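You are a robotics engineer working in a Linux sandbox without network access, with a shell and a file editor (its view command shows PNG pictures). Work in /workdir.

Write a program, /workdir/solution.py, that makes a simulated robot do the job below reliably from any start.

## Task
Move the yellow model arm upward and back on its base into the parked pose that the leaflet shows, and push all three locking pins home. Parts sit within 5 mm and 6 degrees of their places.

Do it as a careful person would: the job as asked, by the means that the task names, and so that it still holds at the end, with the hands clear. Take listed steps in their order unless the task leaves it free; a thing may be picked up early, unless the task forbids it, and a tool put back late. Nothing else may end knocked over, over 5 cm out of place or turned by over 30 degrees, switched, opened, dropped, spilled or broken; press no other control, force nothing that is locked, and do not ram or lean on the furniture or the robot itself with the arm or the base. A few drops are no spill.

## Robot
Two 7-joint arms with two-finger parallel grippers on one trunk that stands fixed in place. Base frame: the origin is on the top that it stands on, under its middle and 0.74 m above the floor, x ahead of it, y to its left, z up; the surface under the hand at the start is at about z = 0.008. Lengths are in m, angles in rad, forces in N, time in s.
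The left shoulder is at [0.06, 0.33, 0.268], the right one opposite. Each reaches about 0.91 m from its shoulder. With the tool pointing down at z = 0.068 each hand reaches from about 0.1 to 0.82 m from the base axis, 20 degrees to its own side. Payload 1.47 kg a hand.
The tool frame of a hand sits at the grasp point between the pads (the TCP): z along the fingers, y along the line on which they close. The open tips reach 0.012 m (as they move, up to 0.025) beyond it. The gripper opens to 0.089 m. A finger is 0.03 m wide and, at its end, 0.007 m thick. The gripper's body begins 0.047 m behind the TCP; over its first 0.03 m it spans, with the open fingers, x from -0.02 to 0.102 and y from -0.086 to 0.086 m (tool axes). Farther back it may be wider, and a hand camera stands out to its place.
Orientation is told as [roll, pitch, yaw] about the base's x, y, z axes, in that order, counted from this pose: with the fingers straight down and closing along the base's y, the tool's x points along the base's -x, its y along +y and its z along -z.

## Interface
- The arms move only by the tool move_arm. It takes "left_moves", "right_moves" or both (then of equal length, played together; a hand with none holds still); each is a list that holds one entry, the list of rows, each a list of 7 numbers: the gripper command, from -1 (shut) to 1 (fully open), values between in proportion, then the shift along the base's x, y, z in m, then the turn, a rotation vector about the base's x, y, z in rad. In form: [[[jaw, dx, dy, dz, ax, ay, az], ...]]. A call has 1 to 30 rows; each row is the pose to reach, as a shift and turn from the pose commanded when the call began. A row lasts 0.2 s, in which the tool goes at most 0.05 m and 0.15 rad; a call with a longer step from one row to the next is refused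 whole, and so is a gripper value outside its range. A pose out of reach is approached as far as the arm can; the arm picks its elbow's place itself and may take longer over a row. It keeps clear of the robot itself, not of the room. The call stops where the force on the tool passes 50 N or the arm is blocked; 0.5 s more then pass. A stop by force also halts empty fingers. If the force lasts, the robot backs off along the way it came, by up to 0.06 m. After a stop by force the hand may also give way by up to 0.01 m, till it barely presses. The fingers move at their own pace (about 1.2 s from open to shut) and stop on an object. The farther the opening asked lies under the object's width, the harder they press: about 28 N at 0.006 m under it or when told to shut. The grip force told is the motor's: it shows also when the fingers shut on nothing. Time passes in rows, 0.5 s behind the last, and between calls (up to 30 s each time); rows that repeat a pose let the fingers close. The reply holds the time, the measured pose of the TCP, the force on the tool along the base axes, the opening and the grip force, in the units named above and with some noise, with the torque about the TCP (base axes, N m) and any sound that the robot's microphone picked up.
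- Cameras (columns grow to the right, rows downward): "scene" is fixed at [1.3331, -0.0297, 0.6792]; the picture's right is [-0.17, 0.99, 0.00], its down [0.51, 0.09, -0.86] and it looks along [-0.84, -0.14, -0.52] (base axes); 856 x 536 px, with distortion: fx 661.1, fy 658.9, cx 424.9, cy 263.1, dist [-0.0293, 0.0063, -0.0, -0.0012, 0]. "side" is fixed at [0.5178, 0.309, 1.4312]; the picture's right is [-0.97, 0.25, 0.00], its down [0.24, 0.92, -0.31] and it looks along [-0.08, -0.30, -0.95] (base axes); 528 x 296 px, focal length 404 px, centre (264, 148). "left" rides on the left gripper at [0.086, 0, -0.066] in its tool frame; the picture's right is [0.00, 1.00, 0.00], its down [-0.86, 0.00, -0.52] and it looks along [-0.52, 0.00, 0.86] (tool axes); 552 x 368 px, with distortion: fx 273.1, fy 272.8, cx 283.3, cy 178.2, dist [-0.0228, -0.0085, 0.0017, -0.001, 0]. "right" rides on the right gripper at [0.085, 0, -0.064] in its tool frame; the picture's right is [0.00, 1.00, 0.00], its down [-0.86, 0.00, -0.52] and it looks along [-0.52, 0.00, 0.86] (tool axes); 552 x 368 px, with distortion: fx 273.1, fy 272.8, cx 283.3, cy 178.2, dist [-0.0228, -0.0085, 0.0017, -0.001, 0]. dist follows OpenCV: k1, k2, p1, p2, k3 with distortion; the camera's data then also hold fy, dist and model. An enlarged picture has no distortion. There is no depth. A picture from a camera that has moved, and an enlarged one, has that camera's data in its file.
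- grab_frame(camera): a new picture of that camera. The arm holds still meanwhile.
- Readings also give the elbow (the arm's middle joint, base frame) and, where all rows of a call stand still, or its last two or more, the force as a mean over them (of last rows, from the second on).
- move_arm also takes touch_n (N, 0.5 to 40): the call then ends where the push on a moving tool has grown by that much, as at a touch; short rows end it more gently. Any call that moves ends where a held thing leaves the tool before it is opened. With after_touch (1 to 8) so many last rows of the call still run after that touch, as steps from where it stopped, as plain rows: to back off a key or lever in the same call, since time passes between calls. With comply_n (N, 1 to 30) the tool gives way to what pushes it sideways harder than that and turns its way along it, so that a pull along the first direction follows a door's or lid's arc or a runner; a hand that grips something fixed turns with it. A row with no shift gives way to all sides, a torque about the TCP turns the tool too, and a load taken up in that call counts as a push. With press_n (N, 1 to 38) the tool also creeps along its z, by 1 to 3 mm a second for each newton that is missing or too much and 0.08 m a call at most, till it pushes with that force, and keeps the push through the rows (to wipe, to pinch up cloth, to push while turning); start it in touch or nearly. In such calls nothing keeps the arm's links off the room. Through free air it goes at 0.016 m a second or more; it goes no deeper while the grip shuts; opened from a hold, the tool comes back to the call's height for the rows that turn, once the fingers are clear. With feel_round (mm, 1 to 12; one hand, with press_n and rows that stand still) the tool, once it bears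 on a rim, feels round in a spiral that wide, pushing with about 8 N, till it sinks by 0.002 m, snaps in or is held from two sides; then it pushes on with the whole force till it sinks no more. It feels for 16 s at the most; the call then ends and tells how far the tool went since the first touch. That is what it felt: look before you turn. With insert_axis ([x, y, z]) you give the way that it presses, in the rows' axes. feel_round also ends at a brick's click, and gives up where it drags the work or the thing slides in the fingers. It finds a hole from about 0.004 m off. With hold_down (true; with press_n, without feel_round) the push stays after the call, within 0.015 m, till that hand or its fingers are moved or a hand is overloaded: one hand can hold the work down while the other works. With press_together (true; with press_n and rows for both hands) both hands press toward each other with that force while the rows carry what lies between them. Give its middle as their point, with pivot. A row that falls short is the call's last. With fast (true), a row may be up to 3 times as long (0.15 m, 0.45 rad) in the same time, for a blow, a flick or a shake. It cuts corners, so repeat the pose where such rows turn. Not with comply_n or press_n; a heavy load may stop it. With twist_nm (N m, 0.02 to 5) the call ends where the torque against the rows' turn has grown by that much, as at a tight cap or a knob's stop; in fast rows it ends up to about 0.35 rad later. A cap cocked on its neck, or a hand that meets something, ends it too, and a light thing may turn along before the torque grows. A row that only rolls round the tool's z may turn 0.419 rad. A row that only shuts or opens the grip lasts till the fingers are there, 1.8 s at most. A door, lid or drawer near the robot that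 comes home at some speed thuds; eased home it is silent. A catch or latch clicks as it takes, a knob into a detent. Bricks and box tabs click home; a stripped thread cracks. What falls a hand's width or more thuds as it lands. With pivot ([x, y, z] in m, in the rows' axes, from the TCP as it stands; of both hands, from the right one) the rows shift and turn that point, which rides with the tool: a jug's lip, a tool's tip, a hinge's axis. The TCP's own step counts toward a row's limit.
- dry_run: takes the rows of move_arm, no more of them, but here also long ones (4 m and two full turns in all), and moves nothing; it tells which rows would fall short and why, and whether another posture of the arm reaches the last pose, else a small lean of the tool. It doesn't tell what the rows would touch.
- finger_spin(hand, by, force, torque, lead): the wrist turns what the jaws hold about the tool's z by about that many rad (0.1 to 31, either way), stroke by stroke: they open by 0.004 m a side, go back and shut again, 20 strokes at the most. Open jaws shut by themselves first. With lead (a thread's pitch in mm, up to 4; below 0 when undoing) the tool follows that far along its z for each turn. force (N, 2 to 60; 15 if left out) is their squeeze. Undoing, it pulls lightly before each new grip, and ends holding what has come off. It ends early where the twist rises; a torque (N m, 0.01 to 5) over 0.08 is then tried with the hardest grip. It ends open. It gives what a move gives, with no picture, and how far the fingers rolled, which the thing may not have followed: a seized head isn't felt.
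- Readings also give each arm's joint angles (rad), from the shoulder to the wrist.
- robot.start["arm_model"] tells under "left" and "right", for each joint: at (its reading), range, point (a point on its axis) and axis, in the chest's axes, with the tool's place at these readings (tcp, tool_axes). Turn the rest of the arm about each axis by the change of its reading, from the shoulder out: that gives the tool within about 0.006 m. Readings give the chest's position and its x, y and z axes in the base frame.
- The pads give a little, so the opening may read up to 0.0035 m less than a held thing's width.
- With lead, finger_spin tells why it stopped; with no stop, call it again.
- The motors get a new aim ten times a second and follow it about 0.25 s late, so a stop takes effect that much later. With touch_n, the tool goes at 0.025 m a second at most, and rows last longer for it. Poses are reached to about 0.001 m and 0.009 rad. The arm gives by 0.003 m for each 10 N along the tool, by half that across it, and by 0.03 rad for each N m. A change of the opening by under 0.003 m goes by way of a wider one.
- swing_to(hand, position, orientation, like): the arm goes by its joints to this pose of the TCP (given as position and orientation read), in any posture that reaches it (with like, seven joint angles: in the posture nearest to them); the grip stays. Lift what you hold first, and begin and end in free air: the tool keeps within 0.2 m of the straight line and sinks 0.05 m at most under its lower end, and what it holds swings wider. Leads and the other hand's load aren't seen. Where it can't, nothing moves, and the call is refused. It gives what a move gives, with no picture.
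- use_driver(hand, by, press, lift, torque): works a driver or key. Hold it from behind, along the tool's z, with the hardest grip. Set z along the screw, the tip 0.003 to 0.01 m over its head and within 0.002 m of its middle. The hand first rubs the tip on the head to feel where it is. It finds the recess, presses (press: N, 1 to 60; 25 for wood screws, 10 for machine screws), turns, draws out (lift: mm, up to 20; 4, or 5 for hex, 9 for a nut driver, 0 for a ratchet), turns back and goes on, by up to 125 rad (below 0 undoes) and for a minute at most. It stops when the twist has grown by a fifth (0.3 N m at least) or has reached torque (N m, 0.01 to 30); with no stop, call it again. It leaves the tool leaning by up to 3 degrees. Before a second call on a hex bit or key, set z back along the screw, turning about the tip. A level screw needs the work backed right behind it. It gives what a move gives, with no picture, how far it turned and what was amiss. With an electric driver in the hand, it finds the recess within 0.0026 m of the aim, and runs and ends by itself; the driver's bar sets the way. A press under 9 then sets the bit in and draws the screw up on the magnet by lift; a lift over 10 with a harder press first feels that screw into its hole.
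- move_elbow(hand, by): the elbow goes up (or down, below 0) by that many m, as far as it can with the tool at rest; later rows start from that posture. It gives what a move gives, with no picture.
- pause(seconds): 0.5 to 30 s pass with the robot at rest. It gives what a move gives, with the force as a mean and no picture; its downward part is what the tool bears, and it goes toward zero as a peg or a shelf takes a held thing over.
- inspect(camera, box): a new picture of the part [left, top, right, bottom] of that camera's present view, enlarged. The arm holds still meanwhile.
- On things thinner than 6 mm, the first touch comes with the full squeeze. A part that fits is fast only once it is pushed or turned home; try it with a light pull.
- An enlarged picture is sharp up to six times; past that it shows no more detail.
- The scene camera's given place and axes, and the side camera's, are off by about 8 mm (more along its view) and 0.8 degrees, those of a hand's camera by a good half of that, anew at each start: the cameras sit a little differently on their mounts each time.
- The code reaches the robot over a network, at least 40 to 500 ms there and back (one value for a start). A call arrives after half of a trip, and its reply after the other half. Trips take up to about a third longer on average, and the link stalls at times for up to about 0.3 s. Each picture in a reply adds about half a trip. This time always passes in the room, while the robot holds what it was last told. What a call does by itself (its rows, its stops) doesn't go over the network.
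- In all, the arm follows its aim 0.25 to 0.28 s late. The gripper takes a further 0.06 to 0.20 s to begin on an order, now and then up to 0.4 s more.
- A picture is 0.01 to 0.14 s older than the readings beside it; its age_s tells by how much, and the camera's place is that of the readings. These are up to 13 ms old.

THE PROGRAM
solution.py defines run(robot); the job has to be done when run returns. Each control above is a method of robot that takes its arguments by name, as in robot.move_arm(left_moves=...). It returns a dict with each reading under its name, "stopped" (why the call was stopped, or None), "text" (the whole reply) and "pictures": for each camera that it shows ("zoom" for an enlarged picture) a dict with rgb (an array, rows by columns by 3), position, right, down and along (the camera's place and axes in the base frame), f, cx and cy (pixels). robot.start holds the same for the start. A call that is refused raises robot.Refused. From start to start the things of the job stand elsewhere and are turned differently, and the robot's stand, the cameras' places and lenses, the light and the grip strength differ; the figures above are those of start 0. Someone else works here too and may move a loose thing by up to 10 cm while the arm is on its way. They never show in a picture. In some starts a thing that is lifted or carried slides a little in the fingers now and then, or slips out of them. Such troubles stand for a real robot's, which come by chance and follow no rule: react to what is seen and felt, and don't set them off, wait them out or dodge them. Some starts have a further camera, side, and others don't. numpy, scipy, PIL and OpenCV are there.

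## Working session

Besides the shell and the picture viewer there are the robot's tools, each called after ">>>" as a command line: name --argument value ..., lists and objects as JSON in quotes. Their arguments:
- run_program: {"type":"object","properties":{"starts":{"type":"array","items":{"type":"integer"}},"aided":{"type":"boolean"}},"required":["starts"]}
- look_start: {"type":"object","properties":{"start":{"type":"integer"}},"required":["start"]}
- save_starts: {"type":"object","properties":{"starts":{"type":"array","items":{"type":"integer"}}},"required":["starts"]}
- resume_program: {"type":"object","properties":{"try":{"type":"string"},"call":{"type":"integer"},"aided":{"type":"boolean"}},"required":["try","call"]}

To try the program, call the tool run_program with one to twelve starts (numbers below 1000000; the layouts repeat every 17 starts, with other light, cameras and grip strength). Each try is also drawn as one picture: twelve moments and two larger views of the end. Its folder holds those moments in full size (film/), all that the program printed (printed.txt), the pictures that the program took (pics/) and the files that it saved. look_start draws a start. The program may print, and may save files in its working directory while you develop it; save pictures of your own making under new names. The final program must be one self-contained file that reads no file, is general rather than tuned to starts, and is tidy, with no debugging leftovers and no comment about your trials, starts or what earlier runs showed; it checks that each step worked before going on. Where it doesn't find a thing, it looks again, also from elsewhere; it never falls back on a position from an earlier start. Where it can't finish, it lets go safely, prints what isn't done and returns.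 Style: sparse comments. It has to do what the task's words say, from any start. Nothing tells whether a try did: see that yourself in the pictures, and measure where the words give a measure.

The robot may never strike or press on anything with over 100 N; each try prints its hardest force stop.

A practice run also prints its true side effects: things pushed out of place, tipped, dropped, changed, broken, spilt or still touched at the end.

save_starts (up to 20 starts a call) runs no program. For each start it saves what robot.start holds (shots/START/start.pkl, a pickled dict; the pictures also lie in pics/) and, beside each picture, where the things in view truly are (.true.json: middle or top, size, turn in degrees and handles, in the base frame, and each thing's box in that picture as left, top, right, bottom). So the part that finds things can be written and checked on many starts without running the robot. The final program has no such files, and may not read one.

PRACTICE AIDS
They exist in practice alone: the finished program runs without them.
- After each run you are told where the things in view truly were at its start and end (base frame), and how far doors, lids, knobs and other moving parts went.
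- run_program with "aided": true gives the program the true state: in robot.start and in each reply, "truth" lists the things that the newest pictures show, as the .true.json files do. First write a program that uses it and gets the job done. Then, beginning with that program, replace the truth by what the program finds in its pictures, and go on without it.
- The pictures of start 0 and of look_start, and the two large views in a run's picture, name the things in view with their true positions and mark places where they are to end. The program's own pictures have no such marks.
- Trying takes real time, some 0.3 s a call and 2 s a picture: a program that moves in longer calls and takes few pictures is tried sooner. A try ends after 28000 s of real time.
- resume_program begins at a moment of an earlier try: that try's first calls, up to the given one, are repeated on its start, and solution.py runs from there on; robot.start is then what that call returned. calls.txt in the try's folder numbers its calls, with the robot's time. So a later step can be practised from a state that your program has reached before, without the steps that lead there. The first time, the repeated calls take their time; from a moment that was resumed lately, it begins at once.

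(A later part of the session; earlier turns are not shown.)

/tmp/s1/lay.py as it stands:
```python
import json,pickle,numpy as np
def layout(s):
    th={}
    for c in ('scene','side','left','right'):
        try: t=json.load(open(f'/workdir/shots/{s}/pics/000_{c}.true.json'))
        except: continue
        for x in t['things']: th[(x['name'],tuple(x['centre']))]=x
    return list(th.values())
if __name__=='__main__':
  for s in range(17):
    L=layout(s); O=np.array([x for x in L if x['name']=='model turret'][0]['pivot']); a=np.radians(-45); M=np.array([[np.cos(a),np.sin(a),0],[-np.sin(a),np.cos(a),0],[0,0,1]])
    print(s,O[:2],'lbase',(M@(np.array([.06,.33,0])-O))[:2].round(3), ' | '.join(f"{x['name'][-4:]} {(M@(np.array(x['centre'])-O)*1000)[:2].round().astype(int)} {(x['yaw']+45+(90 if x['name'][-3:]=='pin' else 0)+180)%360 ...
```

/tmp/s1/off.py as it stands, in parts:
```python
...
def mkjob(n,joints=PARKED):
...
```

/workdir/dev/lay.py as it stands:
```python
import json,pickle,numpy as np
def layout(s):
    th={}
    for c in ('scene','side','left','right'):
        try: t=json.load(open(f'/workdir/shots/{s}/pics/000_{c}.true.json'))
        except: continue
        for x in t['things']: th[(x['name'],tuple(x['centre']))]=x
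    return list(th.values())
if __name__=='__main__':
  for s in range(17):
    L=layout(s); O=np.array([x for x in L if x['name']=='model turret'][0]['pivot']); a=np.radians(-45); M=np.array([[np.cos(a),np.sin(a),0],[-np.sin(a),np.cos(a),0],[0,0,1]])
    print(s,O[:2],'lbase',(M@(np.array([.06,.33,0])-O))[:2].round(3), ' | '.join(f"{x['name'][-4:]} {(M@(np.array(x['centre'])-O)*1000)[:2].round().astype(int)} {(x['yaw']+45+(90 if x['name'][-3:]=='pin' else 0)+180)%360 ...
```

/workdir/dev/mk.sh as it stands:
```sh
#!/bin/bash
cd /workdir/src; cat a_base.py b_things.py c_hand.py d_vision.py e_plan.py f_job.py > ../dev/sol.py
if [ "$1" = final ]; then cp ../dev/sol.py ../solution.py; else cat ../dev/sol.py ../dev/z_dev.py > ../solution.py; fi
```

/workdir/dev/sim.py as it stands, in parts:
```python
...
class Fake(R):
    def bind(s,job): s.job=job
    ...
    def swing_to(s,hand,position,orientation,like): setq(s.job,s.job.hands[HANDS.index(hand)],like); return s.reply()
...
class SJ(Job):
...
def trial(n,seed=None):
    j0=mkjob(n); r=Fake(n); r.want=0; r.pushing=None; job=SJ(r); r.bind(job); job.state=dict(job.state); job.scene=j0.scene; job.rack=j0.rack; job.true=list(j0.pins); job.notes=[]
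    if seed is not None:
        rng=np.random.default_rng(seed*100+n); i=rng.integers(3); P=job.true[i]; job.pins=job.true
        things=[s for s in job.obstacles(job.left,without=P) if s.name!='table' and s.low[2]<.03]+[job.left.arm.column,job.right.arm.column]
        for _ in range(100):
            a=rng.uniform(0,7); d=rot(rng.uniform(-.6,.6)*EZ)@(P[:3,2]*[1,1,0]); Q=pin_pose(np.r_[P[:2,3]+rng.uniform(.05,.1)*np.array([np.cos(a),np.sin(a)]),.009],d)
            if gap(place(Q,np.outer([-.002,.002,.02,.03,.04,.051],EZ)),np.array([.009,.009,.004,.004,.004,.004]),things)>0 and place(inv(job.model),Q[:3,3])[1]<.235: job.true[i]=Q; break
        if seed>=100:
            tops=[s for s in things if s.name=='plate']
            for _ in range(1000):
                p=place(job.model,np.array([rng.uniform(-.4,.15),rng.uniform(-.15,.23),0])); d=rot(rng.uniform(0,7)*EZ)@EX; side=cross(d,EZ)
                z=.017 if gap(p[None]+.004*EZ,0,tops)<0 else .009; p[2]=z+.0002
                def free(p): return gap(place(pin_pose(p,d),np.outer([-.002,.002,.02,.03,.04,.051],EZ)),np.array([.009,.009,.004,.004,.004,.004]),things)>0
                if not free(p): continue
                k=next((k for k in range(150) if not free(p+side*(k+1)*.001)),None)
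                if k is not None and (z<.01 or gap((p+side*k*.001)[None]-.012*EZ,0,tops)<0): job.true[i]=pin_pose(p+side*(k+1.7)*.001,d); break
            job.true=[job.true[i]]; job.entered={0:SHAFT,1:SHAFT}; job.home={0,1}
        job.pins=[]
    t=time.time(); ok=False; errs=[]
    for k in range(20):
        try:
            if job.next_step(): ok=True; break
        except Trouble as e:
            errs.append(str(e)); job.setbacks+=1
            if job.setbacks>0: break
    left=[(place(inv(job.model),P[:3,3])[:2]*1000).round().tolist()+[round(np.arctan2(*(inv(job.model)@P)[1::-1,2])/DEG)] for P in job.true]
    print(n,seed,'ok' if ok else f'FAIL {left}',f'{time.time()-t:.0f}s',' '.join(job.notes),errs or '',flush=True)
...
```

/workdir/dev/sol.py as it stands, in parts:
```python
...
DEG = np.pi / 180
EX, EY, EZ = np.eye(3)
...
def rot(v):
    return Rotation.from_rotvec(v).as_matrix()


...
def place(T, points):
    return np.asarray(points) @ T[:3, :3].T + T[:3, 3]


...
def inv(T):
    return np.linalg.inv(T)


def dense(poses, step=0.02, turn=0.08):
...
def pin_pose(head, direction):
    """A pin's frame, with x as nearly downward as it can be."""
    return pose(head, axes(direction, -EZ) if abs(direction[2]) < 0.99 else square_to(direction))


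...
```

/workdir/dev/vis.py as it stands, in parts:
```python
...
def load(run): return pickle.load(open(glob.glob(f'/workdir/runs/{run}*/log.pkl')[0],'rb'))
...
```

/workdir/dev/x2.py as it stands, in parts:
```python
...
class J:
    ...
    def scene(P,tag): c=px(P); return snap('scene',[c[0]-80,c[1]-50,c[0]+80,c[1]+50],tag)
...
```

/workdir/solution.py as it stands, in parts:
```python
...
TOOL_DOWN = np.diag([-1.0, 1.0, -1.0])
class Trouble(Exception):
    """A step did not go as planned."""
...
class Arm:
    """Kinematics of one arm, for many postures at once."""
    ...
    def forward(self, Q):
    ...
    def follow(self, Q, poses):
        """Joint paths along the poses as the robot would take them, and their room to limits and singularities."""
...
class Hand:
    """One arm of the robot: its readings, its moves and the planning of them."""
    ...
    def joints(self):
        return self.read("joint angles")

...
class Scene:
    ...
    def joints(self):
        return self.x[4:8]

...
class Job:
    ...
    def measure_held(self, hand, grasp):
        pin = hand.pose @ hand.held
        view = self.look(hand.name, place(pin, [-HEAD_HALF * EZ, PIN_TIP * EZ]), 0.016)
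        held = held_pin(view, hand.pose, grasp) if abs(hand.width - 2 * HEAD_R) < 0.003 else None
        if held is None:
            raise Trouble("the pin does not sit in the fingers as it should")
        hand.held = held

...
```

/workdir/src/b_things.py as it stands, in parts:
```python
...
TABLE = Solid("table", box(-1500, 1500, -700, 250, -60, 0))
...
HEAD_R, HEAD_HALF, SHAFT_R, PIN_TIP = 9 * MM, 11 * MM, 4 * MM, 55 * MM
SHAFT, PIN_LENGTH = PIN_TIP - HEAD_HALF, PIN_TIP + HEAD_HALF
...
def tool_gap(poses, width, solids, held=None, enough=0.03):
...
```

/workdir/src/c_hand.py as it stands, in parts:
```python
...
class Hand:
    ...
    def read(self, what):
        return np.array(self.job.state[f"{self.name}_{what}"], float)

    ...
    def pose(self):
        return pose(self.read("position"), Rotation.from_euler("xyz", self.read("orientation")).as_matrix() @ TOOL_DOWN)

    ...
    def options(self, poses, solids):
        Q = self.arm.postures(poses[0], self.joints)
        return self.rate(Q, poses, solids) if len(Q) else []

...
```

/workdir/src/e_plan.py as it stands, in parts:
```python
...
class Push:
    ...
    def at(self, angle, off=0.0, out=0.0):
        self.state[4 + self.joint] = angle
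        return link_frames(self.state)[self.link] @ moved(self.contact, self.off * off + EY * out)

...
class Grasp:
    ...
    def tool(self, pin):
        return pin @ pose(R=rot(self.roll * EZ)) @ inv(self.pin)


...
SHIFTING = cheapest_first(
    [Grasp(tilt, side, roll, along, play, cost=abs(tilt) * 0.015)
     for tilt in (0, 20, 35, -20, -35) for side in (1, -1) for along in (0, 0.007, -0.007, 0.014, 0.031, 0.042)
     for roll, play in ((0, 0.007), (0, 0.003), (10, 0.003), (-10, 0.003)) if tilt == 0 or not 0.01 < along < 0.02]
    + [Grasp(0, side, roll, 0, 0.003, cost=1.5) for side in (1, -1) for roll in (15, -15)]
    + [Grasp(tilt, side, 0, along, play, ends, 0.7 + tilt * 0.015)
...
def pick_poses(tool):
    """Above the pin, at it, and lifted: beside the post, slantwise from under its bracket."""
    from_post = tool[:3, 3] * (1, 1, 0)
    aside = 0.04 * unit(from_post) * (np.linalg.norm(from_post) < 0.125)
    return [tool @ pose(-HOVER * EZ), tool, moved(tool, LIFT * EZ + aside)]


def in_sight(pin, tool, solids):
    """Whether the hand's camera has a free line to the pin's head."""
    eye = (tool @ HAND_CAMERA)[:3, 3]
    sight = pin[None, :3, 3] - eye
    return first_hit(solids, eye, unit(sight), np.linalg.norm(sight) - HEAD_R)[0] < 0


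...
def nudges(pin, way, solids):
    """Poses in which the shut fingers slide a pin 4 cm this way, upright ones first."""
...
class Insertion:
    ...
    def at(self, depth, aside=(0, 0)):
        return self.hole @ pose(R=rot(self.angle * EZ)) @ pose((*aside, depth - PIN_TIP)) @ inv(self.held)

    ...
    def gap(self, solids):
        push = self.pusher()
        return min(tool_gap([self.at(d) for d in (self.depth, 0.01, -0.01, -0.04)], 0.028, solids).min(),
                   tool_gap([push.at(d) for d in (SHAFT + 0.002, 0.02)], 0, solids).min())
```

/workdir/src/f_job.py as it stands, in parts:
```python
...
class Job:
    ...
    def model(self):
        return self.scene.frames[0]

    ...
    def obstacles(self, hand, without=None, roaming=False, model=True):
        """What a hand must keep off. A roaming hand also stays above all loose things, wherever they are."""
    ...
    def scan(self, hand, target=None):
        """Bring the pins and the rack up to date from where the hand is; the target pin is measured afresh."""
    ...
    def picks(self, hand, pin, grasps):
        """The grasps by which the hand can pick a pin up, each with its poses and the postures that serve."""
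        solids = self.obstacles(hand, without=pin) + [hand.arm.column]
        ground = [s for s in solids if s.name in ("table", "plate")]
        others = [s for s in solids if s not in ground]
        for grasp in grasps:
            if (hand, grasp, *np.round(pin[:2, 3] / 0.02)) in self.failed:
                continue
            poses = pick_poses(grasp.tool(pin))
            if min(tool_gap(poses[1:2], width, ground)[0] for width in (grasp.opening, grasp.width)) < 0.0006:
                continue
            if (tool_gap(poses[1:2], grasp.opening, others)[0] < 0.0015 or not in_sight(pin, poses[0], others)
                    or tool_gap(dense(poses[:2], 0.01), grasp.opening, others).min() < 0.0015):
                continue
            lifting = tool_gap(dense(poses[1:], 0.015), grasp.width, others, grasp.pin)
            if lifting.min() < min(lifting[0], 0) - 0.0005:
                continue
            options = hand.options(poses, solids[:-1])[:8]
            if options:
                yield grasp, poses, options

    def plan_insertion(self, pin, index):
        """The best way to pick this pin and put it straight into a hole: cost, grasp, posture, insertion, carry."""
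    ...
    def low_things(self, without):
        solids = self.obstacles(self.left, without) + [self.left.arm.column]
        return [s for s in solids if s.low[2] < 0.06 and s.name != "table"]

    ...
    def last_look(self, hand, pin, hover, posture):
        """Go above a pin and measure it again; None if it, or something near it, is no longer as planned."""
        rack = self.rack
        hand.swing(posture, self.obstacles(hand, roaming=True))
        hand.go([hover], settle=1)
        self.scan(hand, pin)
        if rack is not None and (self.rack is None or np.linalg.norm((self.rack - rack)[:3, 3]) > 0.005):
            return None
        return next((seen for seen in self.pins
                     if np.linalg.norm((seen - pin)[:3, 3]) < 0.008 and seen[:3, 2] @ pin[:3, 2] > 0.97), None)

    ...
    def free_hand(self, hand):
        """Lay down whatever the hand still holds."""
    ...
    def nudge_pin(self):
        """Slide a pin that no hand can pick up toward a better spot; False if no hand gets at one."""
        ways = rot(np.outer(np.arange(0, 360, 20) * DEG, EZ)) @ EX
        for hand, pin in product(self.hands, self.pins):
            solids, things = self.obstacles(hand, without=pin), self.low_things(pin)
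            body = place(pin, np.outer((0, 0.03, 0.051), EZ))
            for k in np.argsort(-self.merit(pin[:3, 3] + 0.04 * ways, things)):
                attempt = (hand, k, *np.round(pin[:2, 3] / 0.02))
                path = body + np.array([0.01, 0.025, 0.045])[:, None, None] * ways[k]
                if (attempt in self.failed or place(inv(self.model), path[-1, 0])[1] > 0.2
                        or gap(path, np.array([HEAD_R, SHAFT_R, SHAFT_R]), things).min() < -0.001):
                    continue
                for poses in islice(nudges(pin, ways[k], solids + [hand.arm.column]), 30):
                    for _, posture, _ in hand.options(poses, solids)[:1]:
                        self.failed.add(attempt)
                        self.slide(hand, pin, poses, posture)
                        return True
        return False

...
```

```bash
cd /workdir/dev; python - <<'E'
s=open('sim.py').read()
s=s.replace("""            job.true=[job.true[i]]; job.entered""","""            if seed>=1000:
                for _ in range(100):
                    sd=rng.choice([1,1,-1]); fl=rng.choice([1,-1]); a=rng.choice([0,0,-5,-3,5,12])*DEG; rk=job.rack if (inv(job.model)@job.rack)[1,1]>0 else job.rack@pose(R=rot(np.pi*EZ))
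                    Q=pin_pose(place(rk,np.array([rng.uniform(-.06,.06),sd*(.0385+.011*abs(np.sin(a))),.009])),rk[:3,:3]@np.array([fl*np.cos(a),sd*np.sin(a),0]))
                    if gap(place(Q,np.outer([0,.03,.051],EZ)),.009,[s for s in things if s.name!='rack'])>0: job.true[i]=Q; break
            job.true=[job.true[i]]; job.entered""")
open('sim.py','w').write(s)
E
cat > t19.py <<'E'
from sim import *
import glob
state,x,H,G=pickle.load(open('/tmp/s1013.pkl','rb'))
j0=mkjob(10); r=Fake(10); r.start=pickle.load(open(glob.glob('../runs/024_start1013/shift_*.pkl')[0],'rb'))['start']; r.want=.018; r.pushing=None; job=SJ(r); r.bind(job); job.state=dict(state); job.scene=j0.scene; job.scene.x=x; job.rack=j0.rack; job.true=job.pins=[j0.pins[0],j0.pins[2]]; job.notes=[]
for h in job.hands: h.aim=h.pose
job.left.held=H; job.left.opening=0
sw=r.swing_to
def f(**k): print('swing',np.round(k['like'],2),np.round(k['position'],3)); return sw(**k)
r.swing_to=f
t=time.time(); job.free_hand(job.left); print(job.left.held,inv(job.model)@job.true[-1],time.time()-t)
E
OMP_NUM_THREADS=1 python t19.py
(OMP_NUM_THREADS=1 timeout 520 python sim.py 16:{1000..1015} > /tmp/a.txt 2>&1 &) ; OMP_NUM_THREADS=1 timeout 520 python sim.py 2:{1000..1015} > /tmp/b.txt 2>&1; cat /tmp/a.txt /tmp/b.txt
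```

```text
None [[ 0.    -0.    -1.    -0.2  ]
 [ 0.    -1.     0.     0.14 ]
 [-1.     0.     0.     0.009]
 [ 0.     0.     0.     1.   ]] 1.8682591915130615
16 1000 ok 3s L(-260,89,180)shiftE1.3 L(-260,140,-135) 
16 1001 ok 4s L(-198,89,-0)shiftE1.3 L(-260,140,135) 
16 1002 ok 4s L(-185,90,5)shiftE1.3 L(-260,140,135) 
16 1003 ok 26s Nl[-38.  10.] L(-249,100,-175)shiftE0.8 L(-260,140,135) 
16 1004 ok 4s L(-286,12,180)shiftE1.3 L(-260,140,135) 
16 1005 ok 3s L(-235,12,-0)shiftE1.3 L(-260,140,-135) 
16 1006 ok 10s Nl[28. 28.] L(-271,118,-5) 
16 1007 FAIL [[-269.0, 11.0, 5]] 53s  ['no hand gets at a loose pin']
16 1008 ok 3s L(-180,12,-0)shift1.9 L(-260,140,-135) 
16 1009 ok 3s L(-268,91,168)shiftE1.3 L(-260,140,-135) 
16 1010 ok 3s L(-266,12,-0)shiftE1.3 L(-260,140,-135) 
16 1011 ok 3s L(-191,90,5)shiftE1.3 L(-260,140,135) 
16 1012 ok 3s L(-188,89,-0)shiftE1.3 L(-260,140,135) 
16 1013 ok 3s L(-227,11,-5)shiftE1.3 L(-260,140,-135) 
16 1014 ok 3s L(-247,9,-168)shiftE1.3 L(-260,140,135) 
16 1015 ok 3s L(-207,90,175)shiftE1.3 L(-260,140,-135) 
2 1000 FAIL [[-290.0, 12.0, 0]] 54s  ['no hand gets at a loose pin']
2 1001 ok 24s L(-192,89,-0)shiftE1.3 L(-180,140,180) 
2 1002 ok 26s L(-275,9,-168)shift2.4 L(-180,140,180) 
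2 1003 ok 23s L(-250,89,-0)shiftE1.3 L(-180,140,180) 
2 1004 ok 22s L(-190,89,-177)shiftE1.3 L(-180,140,-135) 
2 1005 ok 23s L(-242,90,5)shiftE1.3 L(-180,140,180) 
2 1006 ok 23s L(-207,89,-0)shiftE1.3 L(-180,140,180) 
2 1007 ok 24s L(-281,12,180)shift2.9 L(-180,140,180) 
2 1008 ok 47s Nl[-39.  -3.] L(-293,7,175)shift2.0 L(-180,140,180) 
2 1009 ok 24s L(-297,89,180)shift1.2 L(-180,140,180) 
2 1010 FAIL [[-224.0, 12.0, 180]] 50s  ['no hand gets at a loose pin']
2 1011 ok 22s L(-232,9,-12)shiftE1.3 L(-180,140,-135) 
2 1012 ok 23s L(-223,90,5)shiftE1.3 L(-180,140,180) 
2 1013 ok 23s L(-230,91,12)shiftE1.3 L(-180,140,180) 
2 1014 ok 23s L(-212,89,-3)shiftE1.3 L(-180,140,180) 
2 1015 ok 23s L(-290,90,-175)shift1.7 L(-180,140,180) 
```

```bash
cd /workdir/dev; cat > t20.py <<'E'
from off import *
for n,x,y,h in ((16,-.269,.011,5),(2,-.29,.012,0),(2,-.224,.012,180),(2,-.238,.089,180),(16,-.238,.089,185)):
    job=mkjob(n); job.entered={0:SHAFT,1:SHAFT}
    pin=pin_pose(place(job.model,np.array([x,y,.009])),job.model[:3,:3]@rot(h*DEG*EZ)@EX); job.pins=[pin]; hand=job.left
    solids,things=job.obstacles(hand,without=pin),job.low_things(pin); body=place(pin,np.outer((0,.03,.051),EZ)); out=[]
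    print(n,x,y,h,'touch',gap(body,np.array([HEAD_R,SHAFT_R,SHAFT_R]),things))
    for a in range(0,360,10):
        way=rot(a*DEG*EZ)@pin[:3,2]; path=body+np.array([.01,.025,.045])[:,None,None]*way
        if gap(path,np.array([HEAD_R,SHAFT_R,SHAFT_R]),things).min()<-.003: continue
        N=list(islice(nudges(pin,way,solids+[hand.arm.column]),10))
        out.append((a,round(float(gap(path,np.array([HEAD_R,SHAFT_R,SHAFT_R]),things).min()*1000),1),len(N),sum(bool(hand.options(p,solids)) for p in N)))
    print('  ',out)
    for g in SHIFTING:
        poses=pick_poses(g.tool(pin)); o=[s for s in solids if s.name not in('table','plate')]
        if tool_gap(dense(poses[:2],.01),g.opening,o).min()>.0005: print('   ',round(g.cost,2),g.width,round(tool_gap(dense(poses[:2],.01),g.opening,o).min()*1000,1),in_sight(pin,poses[0],o),len(hand.options(poses,solids)),tool_gap(poses[1:2],g.opening,[TABLE.at(job.model)]),tool_gap(dense(poses[1:],.015),g.width,o,g.pin))
E
OMP_NUM_THREADS=1 timeout 550 python t20.py
```

```text
16 -0.269 0.011 5 touch 0.00020458146424488094
   [(180, 1.1, 0, 0), (190, 2.8, 0, 0), (200, 4.4, 0, 0), (210, 5.9, 0, 0), (220, 7.3, 0, 0), (230, 8.4, 0, 0), (240, 9.3, 0, 0), (250, 9.9, 0, 0), (260, 10.2, 0, 0), (270, 10.2, 0, 0), (280, 9.9, 0, 0), (290, 9.3, 0, 0), (300, 8.4, 0, 0), (310, 7.3, 0, 0), (320, 5.9, 0, 0), (330, 4.4, 0, 0), (340, 2.8, 2, 0), (350, 1.1, 10, 5)]
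2 -0.29 0.012 0 touch -0.00079541853575512
   [(0, -0.8, 5, 1), (180, -0.8, 0, 0), (190, 0.9, 0, 0), (200, 2.6, 0, 0), (210, 4.2, 0, 0), (220, 5.6, 0, 0), (230, 6.9, 0, 0), (240, 7.9, 0, 0), (250, 8.6, 0, 0), (260, 9.1, 0, 0), (270, 9.2, 0, 0), (280, 9.1, 0, 0), (290, 8.6, 0, 0), (300, 7.9, 0, 0), (310, 6.9, 0, 0), (320, 5.6, 0, 0), (330, 4.2, 0, 0), (340, 2.6, 1, 1), (350, 0.9, 4, 2)]
    1.28 0.066 4.2 False 1 [0.005] [-0.001 -0.001 -0.001  0.011  0.026]
    1.28 0.066 4.2 False 1 [0.005] [-0.001 -0.001 -0.001  0.011  0.026]
    1.58 0.066 4.2 False 1 [0.003] [-0.001 -0.001 -0.001  0.011  0.026]
    1.58 0.066 4.2 False 1 [0.003] [-0.001 -0.001 -0.001  0.011  0.026]
2 -0.224 0.012 180 touch -0.00079541853575512
   [(0, -0.8, 5, 3), (10, 0.9, 0, 0), (20, 2.6, 0, 0), (30, 4.2, 0, 0), (40, 5.6, 0, 0), (50, 6.9, 0, 0), (60, 7.9, 0, 0), (70, 8.6, 0, 0), (80, 9.1, 0, 0), (90, 9.2, 0, 0), (100, 9.1, 0, 0), (110, 8.6, 0, 0), (120, 7.9, 0, 0), (130, 6.9, 0, 0), (140, 5.6, 0, 0), (150, 4.2, 0, 0), (160, 2.6, 0, 0), (170, 0.9, 0, 0), (180, -0.8, 0, 0)]
    1.28 0.066 4.2 False 3 [0.005] [-0.001 -0.001 -0.001  0.011  0.026]
    1.28 0.066 4.2 False 3 [0.005] [-0.001 -0.001 -0.001  0.011  0.026]
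    1.58 0.066 4.2 False 3 [0.003] [-0.001 -0.001 -0.001  0.011  0.026]
    1.58 0.066 4.2 False 3 [0.003] [-0.001 -0.001 -0.001  0.011  0.026]
2 -0.238 0.089 180 touch -0.00020458146424486706
   [(0, -0.2, 10, 5), (180, -0.2, 0, 0), (190, 1.5, 0, 0), (200, 3.2, 0, 0), (210, 4.8, 0, 0), (220, 6.2, 0, 0), (230, 7.5, 0, 0), (240, 8.5, 0, 0), (250, 9.2, 0, 0), (260, 9.6, 0, 0), (270, 9.8, 0, 0), (280, 9.6, 0, 0), (290, 9.2, 0, 0), (300, 8.5, 0, 0), (310, 7.5, 0, 0), (320, 6.2, 0, 0), (330, 4.8, 0, 0), (340, 3.2, 0, 0), (350, 1.5, 3, 3)]
    1.28 0.066 4.8 True 0 [0.005] [-0.    -0.    -0.     0.011  0.026]
    1.28 0.066 4.8 False 2 [0.005] [-0.    -0.    -0.     0.011  0.026]
    1.28 0.066 4.8 False 2 [0.005] [-0.    -0.    -0.     0.011  0.026]
    1.28 0.066 4.8 True 0 [0.005] [-0.    -0.    -0.     0.011  0.026]
    1.58 0.066 4.8 True 0 [0.003] [-0.    -0.    -0.     0.011  0.026]
    1.58 0.066 4.8 False 2 [0.003] [-0.    -0.    -0.     0.011  0.026]
    1.58 0.066 4.8 False 2 [0.003] [-0.    -0.    -0.     0.011  0.026]
    1.58 0.066 4.8 True 0 [0.003] [-0.    -0.    -0.     0.011  0.026]
16 -0.238 0.089 185 touch -0.0002045814642448393
   [(180, 0.7, 0, 0), (190, 2.4, 0, 0), (200, 4.0, 0, 0), (210, 5.5, 0, 0), (220, 6.9, 0, 0), (230, 8.0, 0, 0), (240, 8.9, 0, 0), (250, 9.5, 0, 0), (260, 9.8, 0, 0), (270, 9.8, 0, 0), (280, 9.5, 0, 0), (290, 8.9, 0, 0), (300, 8.0, 0, 0), (310, 6.9, 0, 0), (320, 5.5, 0, 0), (330, 4.0, 0, 0), (340, 2.4, 2, 2), (350, 0.7, 10, 9)]
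```

```bash
cd /workdir; python - <<'E'
def sub(p,a,b):
    s=open(p).read(); assert s.count(a)==1,(p,a); open(p,'w').write(s.replace(a,b))
sub('src/f_job.py','''        """The grasps by which the hand can pick a pin up, each with its poses and the postures that serve."""
''','''        """The grasps by which the hand can pick a pin up, with poses and postures; those that hide it come last."""
''')
sub('src/f_job.py','''        others = [s for s in solids if s not in ground]
''','''        others, blind = [s for s in solids if s not in ground], []
''')
sub('src/f_job.py','''< 0.0015 or not in_sight(pin, poses[0], others)
''','''< 0.0015
''')
sub('src/f_job.py','''            if options:
                yield grasp, poses, options

''','''            if options and in_sight(pin, poses[0], others):
                yield grasp, poses, options
            elif options:
                blind.append((grasp, poses, options))
        yield from blind

''')
sub('src/f_job.py','''        self.scan(hand, pin)
        if rack''','''        self.scan(hand, pin if in_sight(pin, hover, self.obstacles(hand, without=pin)) else None)
        if rack''')
sub('src/f_job.py','''        ways = rot(np.outer(np.arange(0, 360, 20) * DEG, EZ)) @ EX
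        for hand, pin in product(self.hands, self.pins):
            solids, things = self.obstacles(hand, without=pin), self.low_things(pin)
            body = place(pin, np.outer((0, 0.03, 0.051), EZ))
''','''        turns, radii = np.r_[-10, 10, 0:360:20] * DEG, np.array([HEAD_R, SHAFT_R, SHAFT_R])
        for hand, pin in product(self.hands, self.pins):
            solids, things = self.obstacles(hand, without=pin), self.low_things(pin)
            ways = rot(np.outer(np.arctan2(pin[1, 2], pin[0, 2]) + turns, EZ)) @ EX
            body = place(pin, np.outer((0, 0.03, 0.051), EZ))
''')
sub('src/f_job.py','''                        or gap(path, np.array([HEAD_R, SHAFT_R, SHAFT_R]), things).min() < -0.001):
''','''                        or gap(path, radii, things).min() < min(gap(body, radii, things), 0) - 0.001):
''')
E
dev/mk.sh; cd dev; (OMP_NUM_THREADS=1 timeout 560 python sim.py 16:1007 16:{1016..1035} 0:{100..115} > /tmp/a.txt 2>&1 &) ; OMP_NUM_THREADS=1 timeout 560 python sim.py 2:1000 2:1010 2:{1016..1030} > /tmp/b.txt 2>&1; cat /tmp/a.txt /tmp/b.txt
```

```text
16 1007 ok 23s Nl[39. -3.] L(-230,7,5)shiftE1.3 L(-260,140,-135) 
16 1016 ok 3s L(-255,9,-168)shiftE1.3 L(-260,140,135) 
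16 1017 ok 3s L(-254,89,-0)shiftE1.3 L(-260,140,135) 
16 1018 ok 3s L(-217,11,-5)shiftE1.3 L(-260,140,-135) 
16 1019 ok 3s L(-211,90,175)shiftE1.3 L(-260,140,-135) 
16 1020 ok 2s L(-231,89,-177)shiftE1.3 L(-260,140,-135) 
16 1021 ok 3s L(-260,89,-0)shiftE1.3 L(-260,140,135) 
16 1022 ok 3s L(-287,11,-175)shiftE1.3 L(-260,140,135) 
16 1023 ok 3s L(-247,11,-175)shiftE1.3 L(-260,140,135) 
16 1024 ok 2s L(-206,89,-177)shiftE1.3 L(-260,140,-135) 
16 1025 ok 3s L(-255,12,180)shiftE1.3 L(-260,140,135) 
16 1026 ok 2s L(-269,12,-0)shiftE1.3 L(-260,140,-135) 
16 1027 ok 3s L(-232,90,-5)shiftE1.3 L(-260,140,135) 
16 1028 ok 3s L(-298,89,180)shift1.2 L(-260,140,-135) 
16 1029 ok 3s L(-298,89,180)shift1.2 L(-260,140,-135) 
16 1030 ok 3s L(-213,12,-0)shiftE1.3 L(-260,140,-135) 
16 1031 ok 3s L(-187,12,-0)shiftE1.3 L(-260,140,-135) 
16 1032 ok 3s L(-196,11,3)shiftE1.3 L(-260,140,-135) 
16 1033 ok 3s L(-222,89,-3)shiftE1.3 L(-260,140,135) 
16 1034 ok 3s L(-222,89,-0)shiftE1.3 L(-260,140,135) 
16 1035 ok 3s L(-206,90,5)shiftE1.3 L(-260,140,135) 
0 100 ok 10s Nl[40.  0.] L(-342,-91,-59)shiftE1.1 L(-260,140,180) 
0 101 ok 6s L(62,123,7) 
0 102 ok 1s L(-111,188,18) 
0 103 ok 6s L(-402,-65,-59)shift1.2 L(-260,140,-45) 
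0 104 ok 3s L(34,195,53)shift1.2 L(-260,140,135) 
0 105 ok 20s Nl[39. -8.] R(-347,-102,-52)shiftE1.3 L(-260,140,135) 
0 106 ok 3s L(-270,11,-166)shift2.9 L(-260,140,135) 
0 107 FAIL [[24.0, -108.0, -155]] 82s  ['no hand gets at a loose pin']
0 108 ok 2s L(-337,60,33) 
0 109 ok 3s L(72,193,-6)shift2.6 L(-260,140,-135) 
0 110 ok 27s Nl[ 37. -15.] L(-467,147,-122) 
0 111 ok 1s L(-159,139,178) 
0 112 ok 1s L(-232,154,69) 
0 113 ok 3s L(-285,89,11)shiftE1.6 L(-260,140,135) 
0 114 ok 4s L(2,100,65)shift0.6 L(-260,140,135) 
0 115 ok 3s L(-254,12,-180)shiftE1.3 L(-260,140,135) 
2 1000 ok 20s L(-290,12,-0)shiftE1.3 L(-180,140,-135) 
2 1010 ok 20s L(-224,12,180)shiftE1.3 L(-180,140,180) 
2 1016 ok 20s L(-251,90,-175)shiftE1.3 L(-180,140,-135) 
2 1017 ok 21s L(-210,89,-0)shiftE1.3 L(-180,140,180) 
2 1018 ok 19s L(-228,91,168)shiftE1.3 L(-180,140,-135) 
2 1019 ok 20s L(-253,89,-0)shiftE1.3 L(-180,140,180) 
2 1020 ok 20s L(-289,89,-0)shiftE1.3 L(-180,140,180) 
2 1021 ok 20s L(-219,89,-177)shiftE1.3 L(-180,140,-135) 
2 1022 ok 22s L(-275,89,-0)shiftE1.3 L(-180,140,180) 
2 1023 ok 21s L(-275,89,-177)shiftE1.3 L(-180,140,-135) 
2 1024 ok 22s L(-290,11,175)shift2.4 L(-180,140,180) 
2 1025 ok 22s L(-288,89,-0)shiftE1.3 L(-180,140,180) 
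2 1026 ok 21s L(-244,91,12)shiftE1.3 L(-180,140,180) 
2 1027 ok 22s L(-232,90,175)shiftE1.3 L(-180,140,-135) 
2 1028 ok 21s L(-255,91,168)shiftE1.3 L(-180,140,-135) 
2 1029 ok 21s L(-236,12,180)shiftE1.3 L(-180,140,180) 
2 1030 ok 45s Nl[-39.  -3.] L(-245,7,175)shiftE1.3 L(-180,140,180) 
```

```bash
cd /workdir; cat > dev/z_lay.py <<'E'

_ins=Job.insert; LAID=set(); FORCE=[False]
def ins(self,index,planned):
    if index not in LAID:
        LAID.add(index); FORCE[0]=index!=1; self.measure_held(self.left,planned.held); raise Trouble('practice: put it back')
    return _ins(self,index,planned)
Job.insert=ins
_pl=Job.plan_lay_down
def pl(self,*a):
    if FORCE[0] and self.left.held is not None: return None
    return _pl(self,*a)
Job.plan_lay_down=pl
E
cat >> dev/z_dev.py <<'E'
_go0=Hand.go
def go0(self,poses,**k):
    q=self.arm.follow(self.joints[None],dense([self.aim,*poses],.035,.15))[0][0] if len(poses)>5 else None
    r=_go0(self,poses,**k)
    if q is not None: print('   joints off %.2f step %.2f'%(np.abs(q[-1]-self.joints).max(),np.abs(np.diff(q,axis=0)).max()))
    return r
Hand.go=go0
E
dev/mk.sh; cat dev/z_lay.py >> solution.py; python -c "
import pickle; S=pickle.load(open('runs/025_start1013/state.pkl','rb')); print(S['start'].keys(), S['start']['pictures'].keys())"
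```

```text
dict_keys(['stopped', 'text', 'time_s', 'left_position', 'left_orientation', 'left_ft_force', 'left_ft_torque', 'left_width', 'left_grasp_force', 'left_joint angles', 'left_elbow', 'right_position', 'right_orientation', 'right_ft_force', 'right_ft_torque', 'right_width', 'right_grasp_force', 'right_joint angles', 'right_elbow', "left joints allow a turn about the tool's z of", 'chest position', 'chest axes', 'truth', 'pictures', 'arm_model']) dict_keys([])
```

>>> run_program --starts '[27,33,24]' --aided true

```text
start 27: the program ran to its end; ended at 560 s after 333 calls; force stops 0; side effects: none; picture: runs/026_start27/film.png
truly, at the start (base frame, m): locking pin middle [0.051, 0.152, 0.009], turned 170.0 degrees; locking pin middle [0.31, 0.149, 0.009], turned -42.0 degrees; locking pin middle [0.318, 0.036, 0.011], turned 173.0 degrees; model forearm middle [0.468, -0.174, 0.196], turned to -98.0 degrees (shut -148.0, open -60.0); model upper arm middle [0.389, -0.12, 0.172], turned to -55.0 degrees (shut -55.0, open 18.0); model wrist middle [0.522, -0.162, 0.08], turned to -27.0 degrees (shut -50.0, open 35.0); model turret middle [0.319, -0.121, 0.1], turned to 28.0 degrees (shut -40.0, open 60.0); locking pin rack middle [0.191, 0.092, 0.017], turned 135.0 degrees
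truly, at the end (base frame, m): locking pin middle [0.304, -0.073, 0.26], turned 134.0 degrees; locking pin middle [0.328, -0.097, 0.157], turned 135.0 degrees; locking pin middle [0.325, -0.04, 0.062], turned -83.0 degrees; model upper arm middle [0.317, -0.087, 0.201], turned to 18.3 degrees (shut -55.0, open 18.0); locking pin rack middle [0.191, 0.092, 0.017], turned 135.0 degrees; model forearm middle [0.294, -0.105, 0.268], turned to -148.3 degrees (shut -148.0, open -60.0); model turret middle [0.316, -0.118, 0.1], turned to -0.0 degrees (shut -40.0, open 60.0); model wrist middle [0.386, -0.158, 0.197], turned to 33.7 degrees (shut -50.0, open 35.0); leaflet middle [0.61, -0.59, 0.133], turned 144.0 degrees
truly, parts that move: model forearm turns from -148 (shut) to -60 (open) degrees: -98 at the start, -148.3 to -98 on the way, -148.3 at the end; model upper arm turns from -55 (shut) to 18 (open) degrees: -55 at the start, -55 to 18.3 on the way, 18.3 at the end; model wrist turns from -50 (shut) to 35 (open) degrees: -27 at the start, -27.4 to 35.1 on the way, 33.7 at the end; model turret turns from -40 (shut) to 60 (open) degrees: 28 at the start, -0.2 to 29.1 on the way, -0 at the end
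   # 95 stopped in row 1 (left hand): the held thing left the tool; the commanded pose is now the measured one []
the left hand was stopped: stopped in row 1 (left hand): the held thing left the tool; the commanded pose is now the measured one
practice: put it back
   REFUSED left [0.717, -0.297, 0.29, 1.789, 0.047, 0.768, -0.281] -> [0.96, -0.01, 0.36, 2.06, 0.44, 1.29, -0.82] [0.075, -0.102, 0.232] it found no 
the left arm would not swing: it found no way there; nothing moved
practice: put it back
   # 232 stopped in row 4 (left hand): the held thing left the tool; the commanded pose is now the measured one []
the left hand was stopped: stopped in row 4 (left hand): the held thing left the tool; the commanded pose is now the measured one
practice: put it back
The model arm is parked and its three pins are home.

start 33: the program ran to its end; ended at 459 s after 263 calls; force stops 0; side effects: none; picture: runs/026_start33/film.png
truly, at the start (base frame, m): locking pin middle [0.233, -0.081, 0.009], turned -101.0 degrees; locking pin middle [0.372, 0.022, 0.009], turned -133.0 degrees; locking pin middle [0.311, 0.146, 0.009], turned -48.0 degrees; model upper arm middle [0.46, -0.19, 0.172], turned to -55.0 degrees (shut -55.0, open 18.0); model turret middle [0.39, -0.192, 0.1], turned to 28.0 degrees (shut -40.0, open 60.0); model forearm middle [0.538, -0.245, 0.196], turned to -98.0 degrees (shut -148.0, open -60.0); model wrist middle [0.593, -0.233, 0.08], turned to -27.0 degrees (shut -50.0, open 35.0); locking pin rack middle [0.262, 0.021, 0.017], turned 135.0 degrees
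truly, at the end (base frame, m): locking pin middle [0.396, -0.11, 0.062], turned -72.0 degrees; locking pin middle [0.374, -0.144, 0.26], turned 135.0 degrees; locking pin middle [0.398, -0.168, 0.157], turned 138.0 degrees; model upper arm middle [0.388, -0.158, 0.201], turned to 18.3 degrees (shut -55.0, open 18.0); locking pin rack middle [0.262, 0.021, 0.017], turned 135.0 degrees; model forearm middle [0.364, -0.175, 0.268], turned to -148.3 degrees (shut -148.0, open -60.0); model turret middle [0.387, -0.188, 0.1], turned to 0.0 degrees (shut -40.0, open 60.0); model wrist middle [0.456, -0.228, 0.197], turned to 34.1 degrees (shut -50.0, open 35.0); leaflet middle [0.62, -0.641, 0.133], turned 135.0 degrees
truly, parts that move: model upper arm turns from -55 (shut) to 18 (open) degrees: -55 at the start, -55 to 18.3 on the way, 18.3 at the end; model turret turns from -40 (shut) to 60 (open) degrees: 28 at the start, 0 to 29.7 on the way, 0 at the end; model forearm turns from -148 (shut) to -60 (open) degrees: -98 at the start, -148.3 to -98 on the way, -148.3 at the end; model wrist turns from -50 (shut) to 35 (open) degrees: -27 at the start, -27.5 to 34.7 on the way, 34.1 at the end
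practice: put it back
practice: put it back
practice: put it back
   REFUSED left [0.607, 0.354, -0.093, 1.478, -1.841, -0.476, -1.155] -> [0.59, 0.1, -0.11, 1.87, -1.04, 0.29, -0.35] [0.648, 0.019, 0.39] it found no
the left arm would not swing: it found no way there; nothing moved
   REFUSED left [0.607, 0.354, -0.093, 1.478, -1.841, -0.476, -1.155] -> [0.63, 0.31, -0.04, 1.7, -1.24, 0.05, -0.77] [0.619, -0.125, 0.366] it found 
the left arm would not swing: it found no way there; nothing moved
The model arm is parked and its three pins are home.

start 24: the program ran to its end; ended at 605 s after 342 calls; force stops 0; side effects: none; picture: runs/026_start24/film.png
truly, at the start (base frame, m): locking pin middle [0.324, 0.134, 0.009], turned -150.0 degrees; locking pin middle [0.232, -0.135, 0.009], turned 114.0 degrees; locking pin middle [0.365, 0.113, 0.007], turned 56.0 degrees; model upper arm middle [0.46, -0.19, 0.172], turned to -55.0 degrees (shut -55.0, open 18.0); model turret middle [0.39, -0.192, 0.1], turned to 28.0 degrees (shut -40.0, open 60.0); model forearm middle [0.538, -0.245, 0.196], turned to -98.0 degrees (shut -148.0, open -60.0); model wrist middle [0.593, -0.233, 0.08], turned to -27.0 degrees (shut -50.0, open 35.0); locking pin rack middle [0.262, 0.021, 0.017], turned 135.0 degrees
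truly, at the end (base frame, m): locking pin middle [0.399, -0.168, 0.157], turned 137.0 degrees; locking pin middle [0.374, -0.144, 0.26], turned 139.0 degrees; locking pin middle [0.396, -0.11, 0.062], turned -54.0 degrees; model upper arm middle [0.388, -0.158, 0.201], turned to 18.3 degrees (shut -55.0, open 18.0); locking pin rack middle [0.262, 0.021, 0.017], turned 135.0 degrees; model forearm middle [0.364, -0.175, 0.268], turned to -148.3 degrees (shut -148.0, open -60.0); model turret middle [0.387, -0.188, 0.1], turned to 0.0 degrees (shut -40.0, open 60.0); model wrist middle [0.456, -0.228, 0.197], turned to 34.5 degrees (shut -50.0, open 35.0); leaflet middle [0.38, -0.71, 0.133], turned 125.0 degrees
truly, parts that move: model upper arm turns from -55 (shut) to 18 (open) degrees: -55 at the start, -55 to 18.3 on the way, 18.3 at the end; model turret turns from -40 (shut) to 60 (open) degrees: 28 at the start, -0.1 to 29.7 on the way, 0 at the end; model forearm turns from -148 (shut) to -60 (open) degrees: -98 at the start, -148.3 to -98 on the way, -148.3 at the end; model wrist turns from -50 (shut) to 35 (open) degrees: -27 at the start, -27.3 to 35.3 on the way, 34.5 at the end
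practice: put it back
practice: put it back
   # 201 stopped in row 1 (left hand): the held thing left the tool; the commanded pose is now the measured one []
the left hand was stopped: stopped in row 1 (left hand): the held thing left the tool; the commanded pose is now the measured one
   # 270 stopped in row 2 (left hand): the held thing left the tool; the commanded pose is now the measured one []
the left hand was stopped: stopped in row 2 (left hand): the held thing left the tool; the commanded pose is now the measured one
practice: put it back
The model arm is parked and its three pins are home.
```

>>> save_starts --starts '[1019]'

```text
shots/1019: start.pkl, pics/000_scene.true.json, pics/000_right.true.json, pics/000_left.true.json, pics/000_side.true.json
```

```bash
cd /workdir; grep -B3 -A3 REFUSED runs/026_start33/trace.txt runs/026_start27/trace.txt | cut -c1-260; grep -h "joints off" runs/026_*/trace.txt | sort | awk '{printf "%s/%s ",$3,$5}'; echo; grep -h REFUSED runs/*/trace.txt runs/*/printed.txt | cut -c1-190 | sort -u; tail -22 runs/026_start33/calls.txt
```

```text
runs/026_start33/trace.txt-   joints off 0.02 step 0.15
runs/026_start33/trace.txt-   held: sup [0.73, 0.72, 0.67] shift [0.8 0.  1.5] pitch -1.4 err [-1.2 -1.  -0.2] tilt 88.6/91 yaw -0.4
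runs/026_start33/trace.txt-practice: put it back
runs/026_start33/trace.txt:   REFUSED left [0.607, 0.354, -0.093, 1.478, -1.841, -0.476, -1.155] -> [0.59, 0.1, -0.11, 1.87, -1.04, 0.29, -0.35] [0.648, 0.019, 0.39] it found no way there; nothing moved
runs/026_start33/trace.txt-the left arm would not swing: it found no way there; nothing moved
runs/026_start33/trace.txt:   REFUSED left [0.607, 0.354, -0.093, 1.478, -1.841, -0.476, -1.155] -> [0.63, 0.31, -0.04, 1.7, -1.24, 0.05, -0.77] [0.619, -0.125, 0.366] it found no way there; nothing moved
runs/026_start33/trace.txt-the left arm would not swing: it found no way there; nothing moved
runs/026_start33/trace.txt-   guarded 3 STOP short 1.1 F [-0.2  0.4 -0.4]
runs/026_start33/trace.txt-[217 388s cpu0.0] lay_down left  
--
runs/026_start27/trace.txt-   joints off 0.01 step 0.14
runs/026_start27/trace.txt-   held: sup [0.82, 0.71, 0.67] shift [-0.6  0.   0.2] pitch 0.7 err [ 0.4  0.1 -1.2] tilt 0.9/1 yaw 46.4
runs/026_start27/trace.txt-practice: put it back
runs/026_start27/trace.txt:   REFUSED left [0.717, -0.297, 0.29, 1.789, 0.047, 0.768, -0.281] -> [0.96, -0.01, 0.36, 2.06, 0.44, 1.29, -0.82] [0.075, -0.102, 0.232] it found no way there; nothing moved
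runs/026_start27/trace.txt-the left arm would not swing: it found no way there; nothing moved
runs/026_start27/trace.txt-   guarded 3 STOP short 3.1 F [ 0.5 -0.3  0.7]
runs/026_start27/trace.txt-[126 194s cpu0.0] lay_down left  
0.01/0.12 0.01/0.14 0.01/0.16 0.01/0.17 0.01/0.20 0.01/0.21 0.01/0.23 0.02/0.10 0.02/0.14 0.02/0.15 0.02/0.25 0.02/0.26 0.02/0.28 0.03/0.09 0.03/0.16 0.03/0.16 0.03/0.22 0.04/0.12 0.05/0.13 0.05/0.15 0.06/0.11 0.06/0.14 0.08/0.13 
   REFUSED left [0.607, 0.354, -0.093, 1.478, -1.841, -0.476, -1.155] -> [0.59, 0.1, -0.11, 1.87, -1.04, 0.29, -0.35] [0.648, 0.019, 0.39] it found no
   REFUSED left [0.607, 0.354, -0.093, 1.478, -1.841, -0.476, -1.155] -> [0.59, 0.1, -0.11, 1.87, -1.04, 0.29, -0.35] [0.648, 0.019, 0.39] it found no way there; nothing moved
   REFUSED left [0.607, 0.354, -0.093, 1.478, -1.841, -0.476, -1.155] -> [0.63, 0.31, -0.04, 1.7, -1.24, 0.05, -0.77] [0.619, -0.125, 0.366] it found 
   REFUSED left [0.607, 0.354, -0.093, 1.478, -1.841, -0.476, -1.155] -> [0.63, 0.31, -0.04, 1.7, -1.24, 0.05, -0.77] [0.619, -0.125, 0.366] it found no way there; nothing moved
   REFUSED left [0.717, -0.297, 0.29, 1.789, 0.047, 0.768, -0.281] -> [0.96, -0.01, 0.36, 2.06, 0.44, 1.29, -0.82] [0.075, -0.102, 0.232] it found no 
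   REFUSED left [0.717, -0.297, 0.29, 1.789, 0.047, 0.768, -0.281] -> [0.96, -0.01, 0.36, 2.06, 0.44, 1.29, -0.82] [0.075, -0.102, 0.232] it found no way there; nothing moved
   REFUSED left [1.775, 0.454, -0.565, 1.726, 0.339, 1.634, 2.203] -> [2.04, 0.53, -0.76, 1.89, 0.29, 1.48, 2.9] [0.137, -0.054, 0.097] it found no wa
   REFUSED left [1.775, 0.454, -0.565, 1.726, 0.339, 1.634, 2.203] -> [2.04, 0.53, -0.76, 1.89, 0.29, 1.48, 2.9] [0.137, -0.054, 0.097] it found no way there; nothing moved
240 425.3 s move_arm
241 426.4 s move_arm
242 426.6 s inspect
243 428.5 s move_arm
244 432.8 s move_arm
245 434.2 s move_arm
246 436.3 s move_arm
247 438.0 s move_arm
248 439.3 s move_arm
249 444.3 s move_arm
250 446.5 s move_arm
251 448.8 s move_arm
252 450.9 s swing_to
253 452.9 s swing_to
254 454.9 s swing_to
255 456.9 s swing_to
256 458.0 s move_arm
257 458.2 s inspect
258 458.4 s inspect
259 458.7 s inspect
260 459.0 s grab_frame
261 459.2 s inspect
```

```bash
cd /workdir; sed -n 196,220p runs/026_start33/calls.txt | tr '\n' ';'; echo; sed -n 110,128p runs/026_start27/calls.txt | tr '\n' ';'; grep -n "pick left" runs/026_start33/trace.txt runs/026_start27/trace.txt
```

```text
196 349.6 s move_arm;197 349.8 s grab_frame;198 350.1 s inspect;199 350.5 s dry_run;200 351.9 s move_arm;201 354.2 s move_arm;202 356.1 s move_arm;203 357.6 s move_arm;204 359.1 s move_arm;205 365.8 s move_arm;206 366.9 s move_arm;207 367.0 s inspect;208 370.2 s swing_to;209 372.7 s swing_to;210 374.8 s swing_to;211 376.8 s swing_to;212 379.0 s swing_to;213 379.9 s move_arm;214 382.8 s move_arm;215 385.1 s move_arm;216 386.6 s move_arm;217 388.5 s move_arm;218 389.9 s swing_to;219 391.1 s swing_to;220 392.8 s swing_to;
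110 163.9 s move_arm;111 165.4 s move_arm;112 166.8 s move_arm;113 171.8 s move_arm;114 171.9 s inspect;115 175.0 s swing_to;116 176.6 s swing_to;117 178.2 s swing_to;118 180.7 s swing_to;119 182.1 s swing_to;120 184.0 s swing_to;121 185.1 s swing_to;122 185.9 s move_arm;123 188.5 s move_arm;124 190.5 s move_arm;125 191.8 s move_arm;126 194.4 s move_arm;127 196.5 s swing_to;128 198.6 s swing_to;runs/026_start33/trace.txt:19:[89 146s cpu0.4] pick left  True w 0.018
runs/026_start33/trace.txt:29:[121 201s cpu0.8] pick left  True w 0.0176
runs/026_start33/trace.txt:39:[149 252s cpu0.3] pick left  True w 0.018
runs/026_start33/trace.txt:50:[176 306s cpu0.3] pick left  True w 0.0179
runs/026_start33/trace.txt:60:[204 359s cpu0.3] pick left  True w 0.0175
runs/026_start33/trace.txt:75:[239 419s cpu0.3] pick left  True w 0.0177
runs/026_start27/trace.txt:19:[94 144s cpu0.4] pick left  True w 0.0001
runs/026_start27/trace.txt:27:[112 167s cpu0.4] pick left  True w 0.0176
runs/026_start27/trace.txt:40:[145 224s cpu0.3] pick left  True w 0.0179
runs/026_start27/trace.txt:50:[175 279s cpu0.5] pick left  True w 0.0176
runs/026_start27/trace.txt:62:[201 319s cpu0.3] pick left  True w 0.018
runs/026_start27/trace.txt:72:[231 391s cpu0.3] pick left  True w 0.066
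runs/026_start27/trace.txt:82:[256 439s cpu0.3] pick left  True w 0.0181
runs/026_start27/trace.txt:91:[280 475s cpu0.4] pick left  True w 0.0177
runs/026_start27/trace.txt:102:[311 523s cpu0.4] pick left  True w 0.0179
```

```bash
cd /workdir; dev/mk.sh final; cat >> solution.py <<'E'

def run(robot):
    arm=Arm(robot.start,'left'); q0=np.array(robot.start['left_joint angles']); print(q0)
    def sw(q):
        T=arm.forward(q[None])[0][0]; a=Rotation.from_matrix(T[:3,:3]@TOOL_DOWN).as_euler('xyz')
        try: r=robot.swing_to(hand='left',position=T[:3,3].tolist(),orientation=a.tolist(),like=q.tolist()); return np.round(np.array(r['left_joint angles'])-q,2)
        except robot.Refused as e: return None
    for g in ([0.59,0.1,-0.11,1.87,-1.04,0.29,-0.35],[0.63,0.31,-0.04,1.7,-1.24,0.05,-0.77]):
        for s in (1,.75,.5,.25,1.25,1.5):
            r=sw(q0+(np.array(g)-q0)*s); print(s,r, '' if r is None else sw(q0))
E
```

```text
(no output)
```

>>> resume_program --try "026_start33" --call 208

```text
start 33: the program ran to its end; ended at 379 s after 15 calls; force stops 0; side effects: ma pin1 is still touched; picture: runs/028_start33/film.png
truly, at the start (base frame, m): locking pin middle [0.233, -0.081, 0.009], turned -101.0 degrees; locking pin middle [0.372, 0.022, 0.009], turned -133.0 degrees; locking pin middle [0.311, 0.146, 0.009], turned -48.0 degrees; model upper arm middle [0.46, -0.19, 0.172], turned to -55.0 degrees (shut -55.0, open 18.0); model turret middle [0.39, -0.192, 0.1], turned to 28.0 degrees (shut -40.0, open 60.0); model forearm middle [0.538, -0.245, 0.196], turned to -98.0 degrees (shut -148.0, open -60.0); model wrist middle [0.593, -0.233, 0.08], turned to -27.0 degrees (shut -50.0, open 35.0); locking pin rack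 middle [0.262, 0.021, 0.017], turned 135.0 degrees
truly, at the end (base frame, m): locking pin middle [0.396, -0.11, 0.062], turned -72.0 degrees; locking pin middle [0.571, -0.181, 0.416], turned -150.0 degrees; locking pin middle [0.398, -0.168, 0.157], turned 138.0 degrees; model forearm middle [0.364, -0.175, 0.268], turned to -148.3 degrees (shut -148.0, open -60.0); model wrist middle [0.456, -0.228, 0.197], turned to 34.3 degrees (shut -50.0, open 35.0); model upper arm middle [0.388, -0.158, 0.201], turned to 18.3 degrees (shut -55.0, open 18.0); model turret middle [0.387, -0.188, 0.1], turned to 0.0 degrees (shut -40.0, open 60.0); leaflet middle [0.62, -0.641, 0.133], turned 135.0 degrees
truly, parts that move: model upper arm turns from -55 (shut) to 18 (open) degrees: -55 at the start, -55 to 18.3 on the way, 18.3 at the end; model turret turns from -40 (shut) to 60 (open) degrees: 28 at the start, 0 to 29.7 on the way, 0 at the end; model forearm turns from -148 (shut) to -60 (open) degrees: -98 at the start, -148.3 to -98 on the way, -148.3 at the end; model wrist turns from -50 (shut) to 35 (open) degrees: -27 at the start, -27.5 to 34.7 on the way, 34.3 at the end
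[ 0.607  0.354 -0.093  1.478 -1.841 -0.476 -1.155]
1 None 
0.75 None 
0.5 None 
0.25 [ 0.    0.   -0.   -0.01 -0.03 -0.01  0.03] [-0.    0.    0.   -0.   -0.01 -0.    0.01]
1.25 None 
1.5 None 
1 None 
0.75 None 
0.5 [-0.03 -0.    0.03  0.    0.01  0.01 -0.02] [-0.01  0.    0.01  0.   -0.    0.    0.  ]
0.25 [-0.03 -0.    0.04  0.01  0.01  0.01 -0.02] [-0.01  0.    0.01 -0.   -0.01  0.    0.01]
1.25 None 
1.5 None
```

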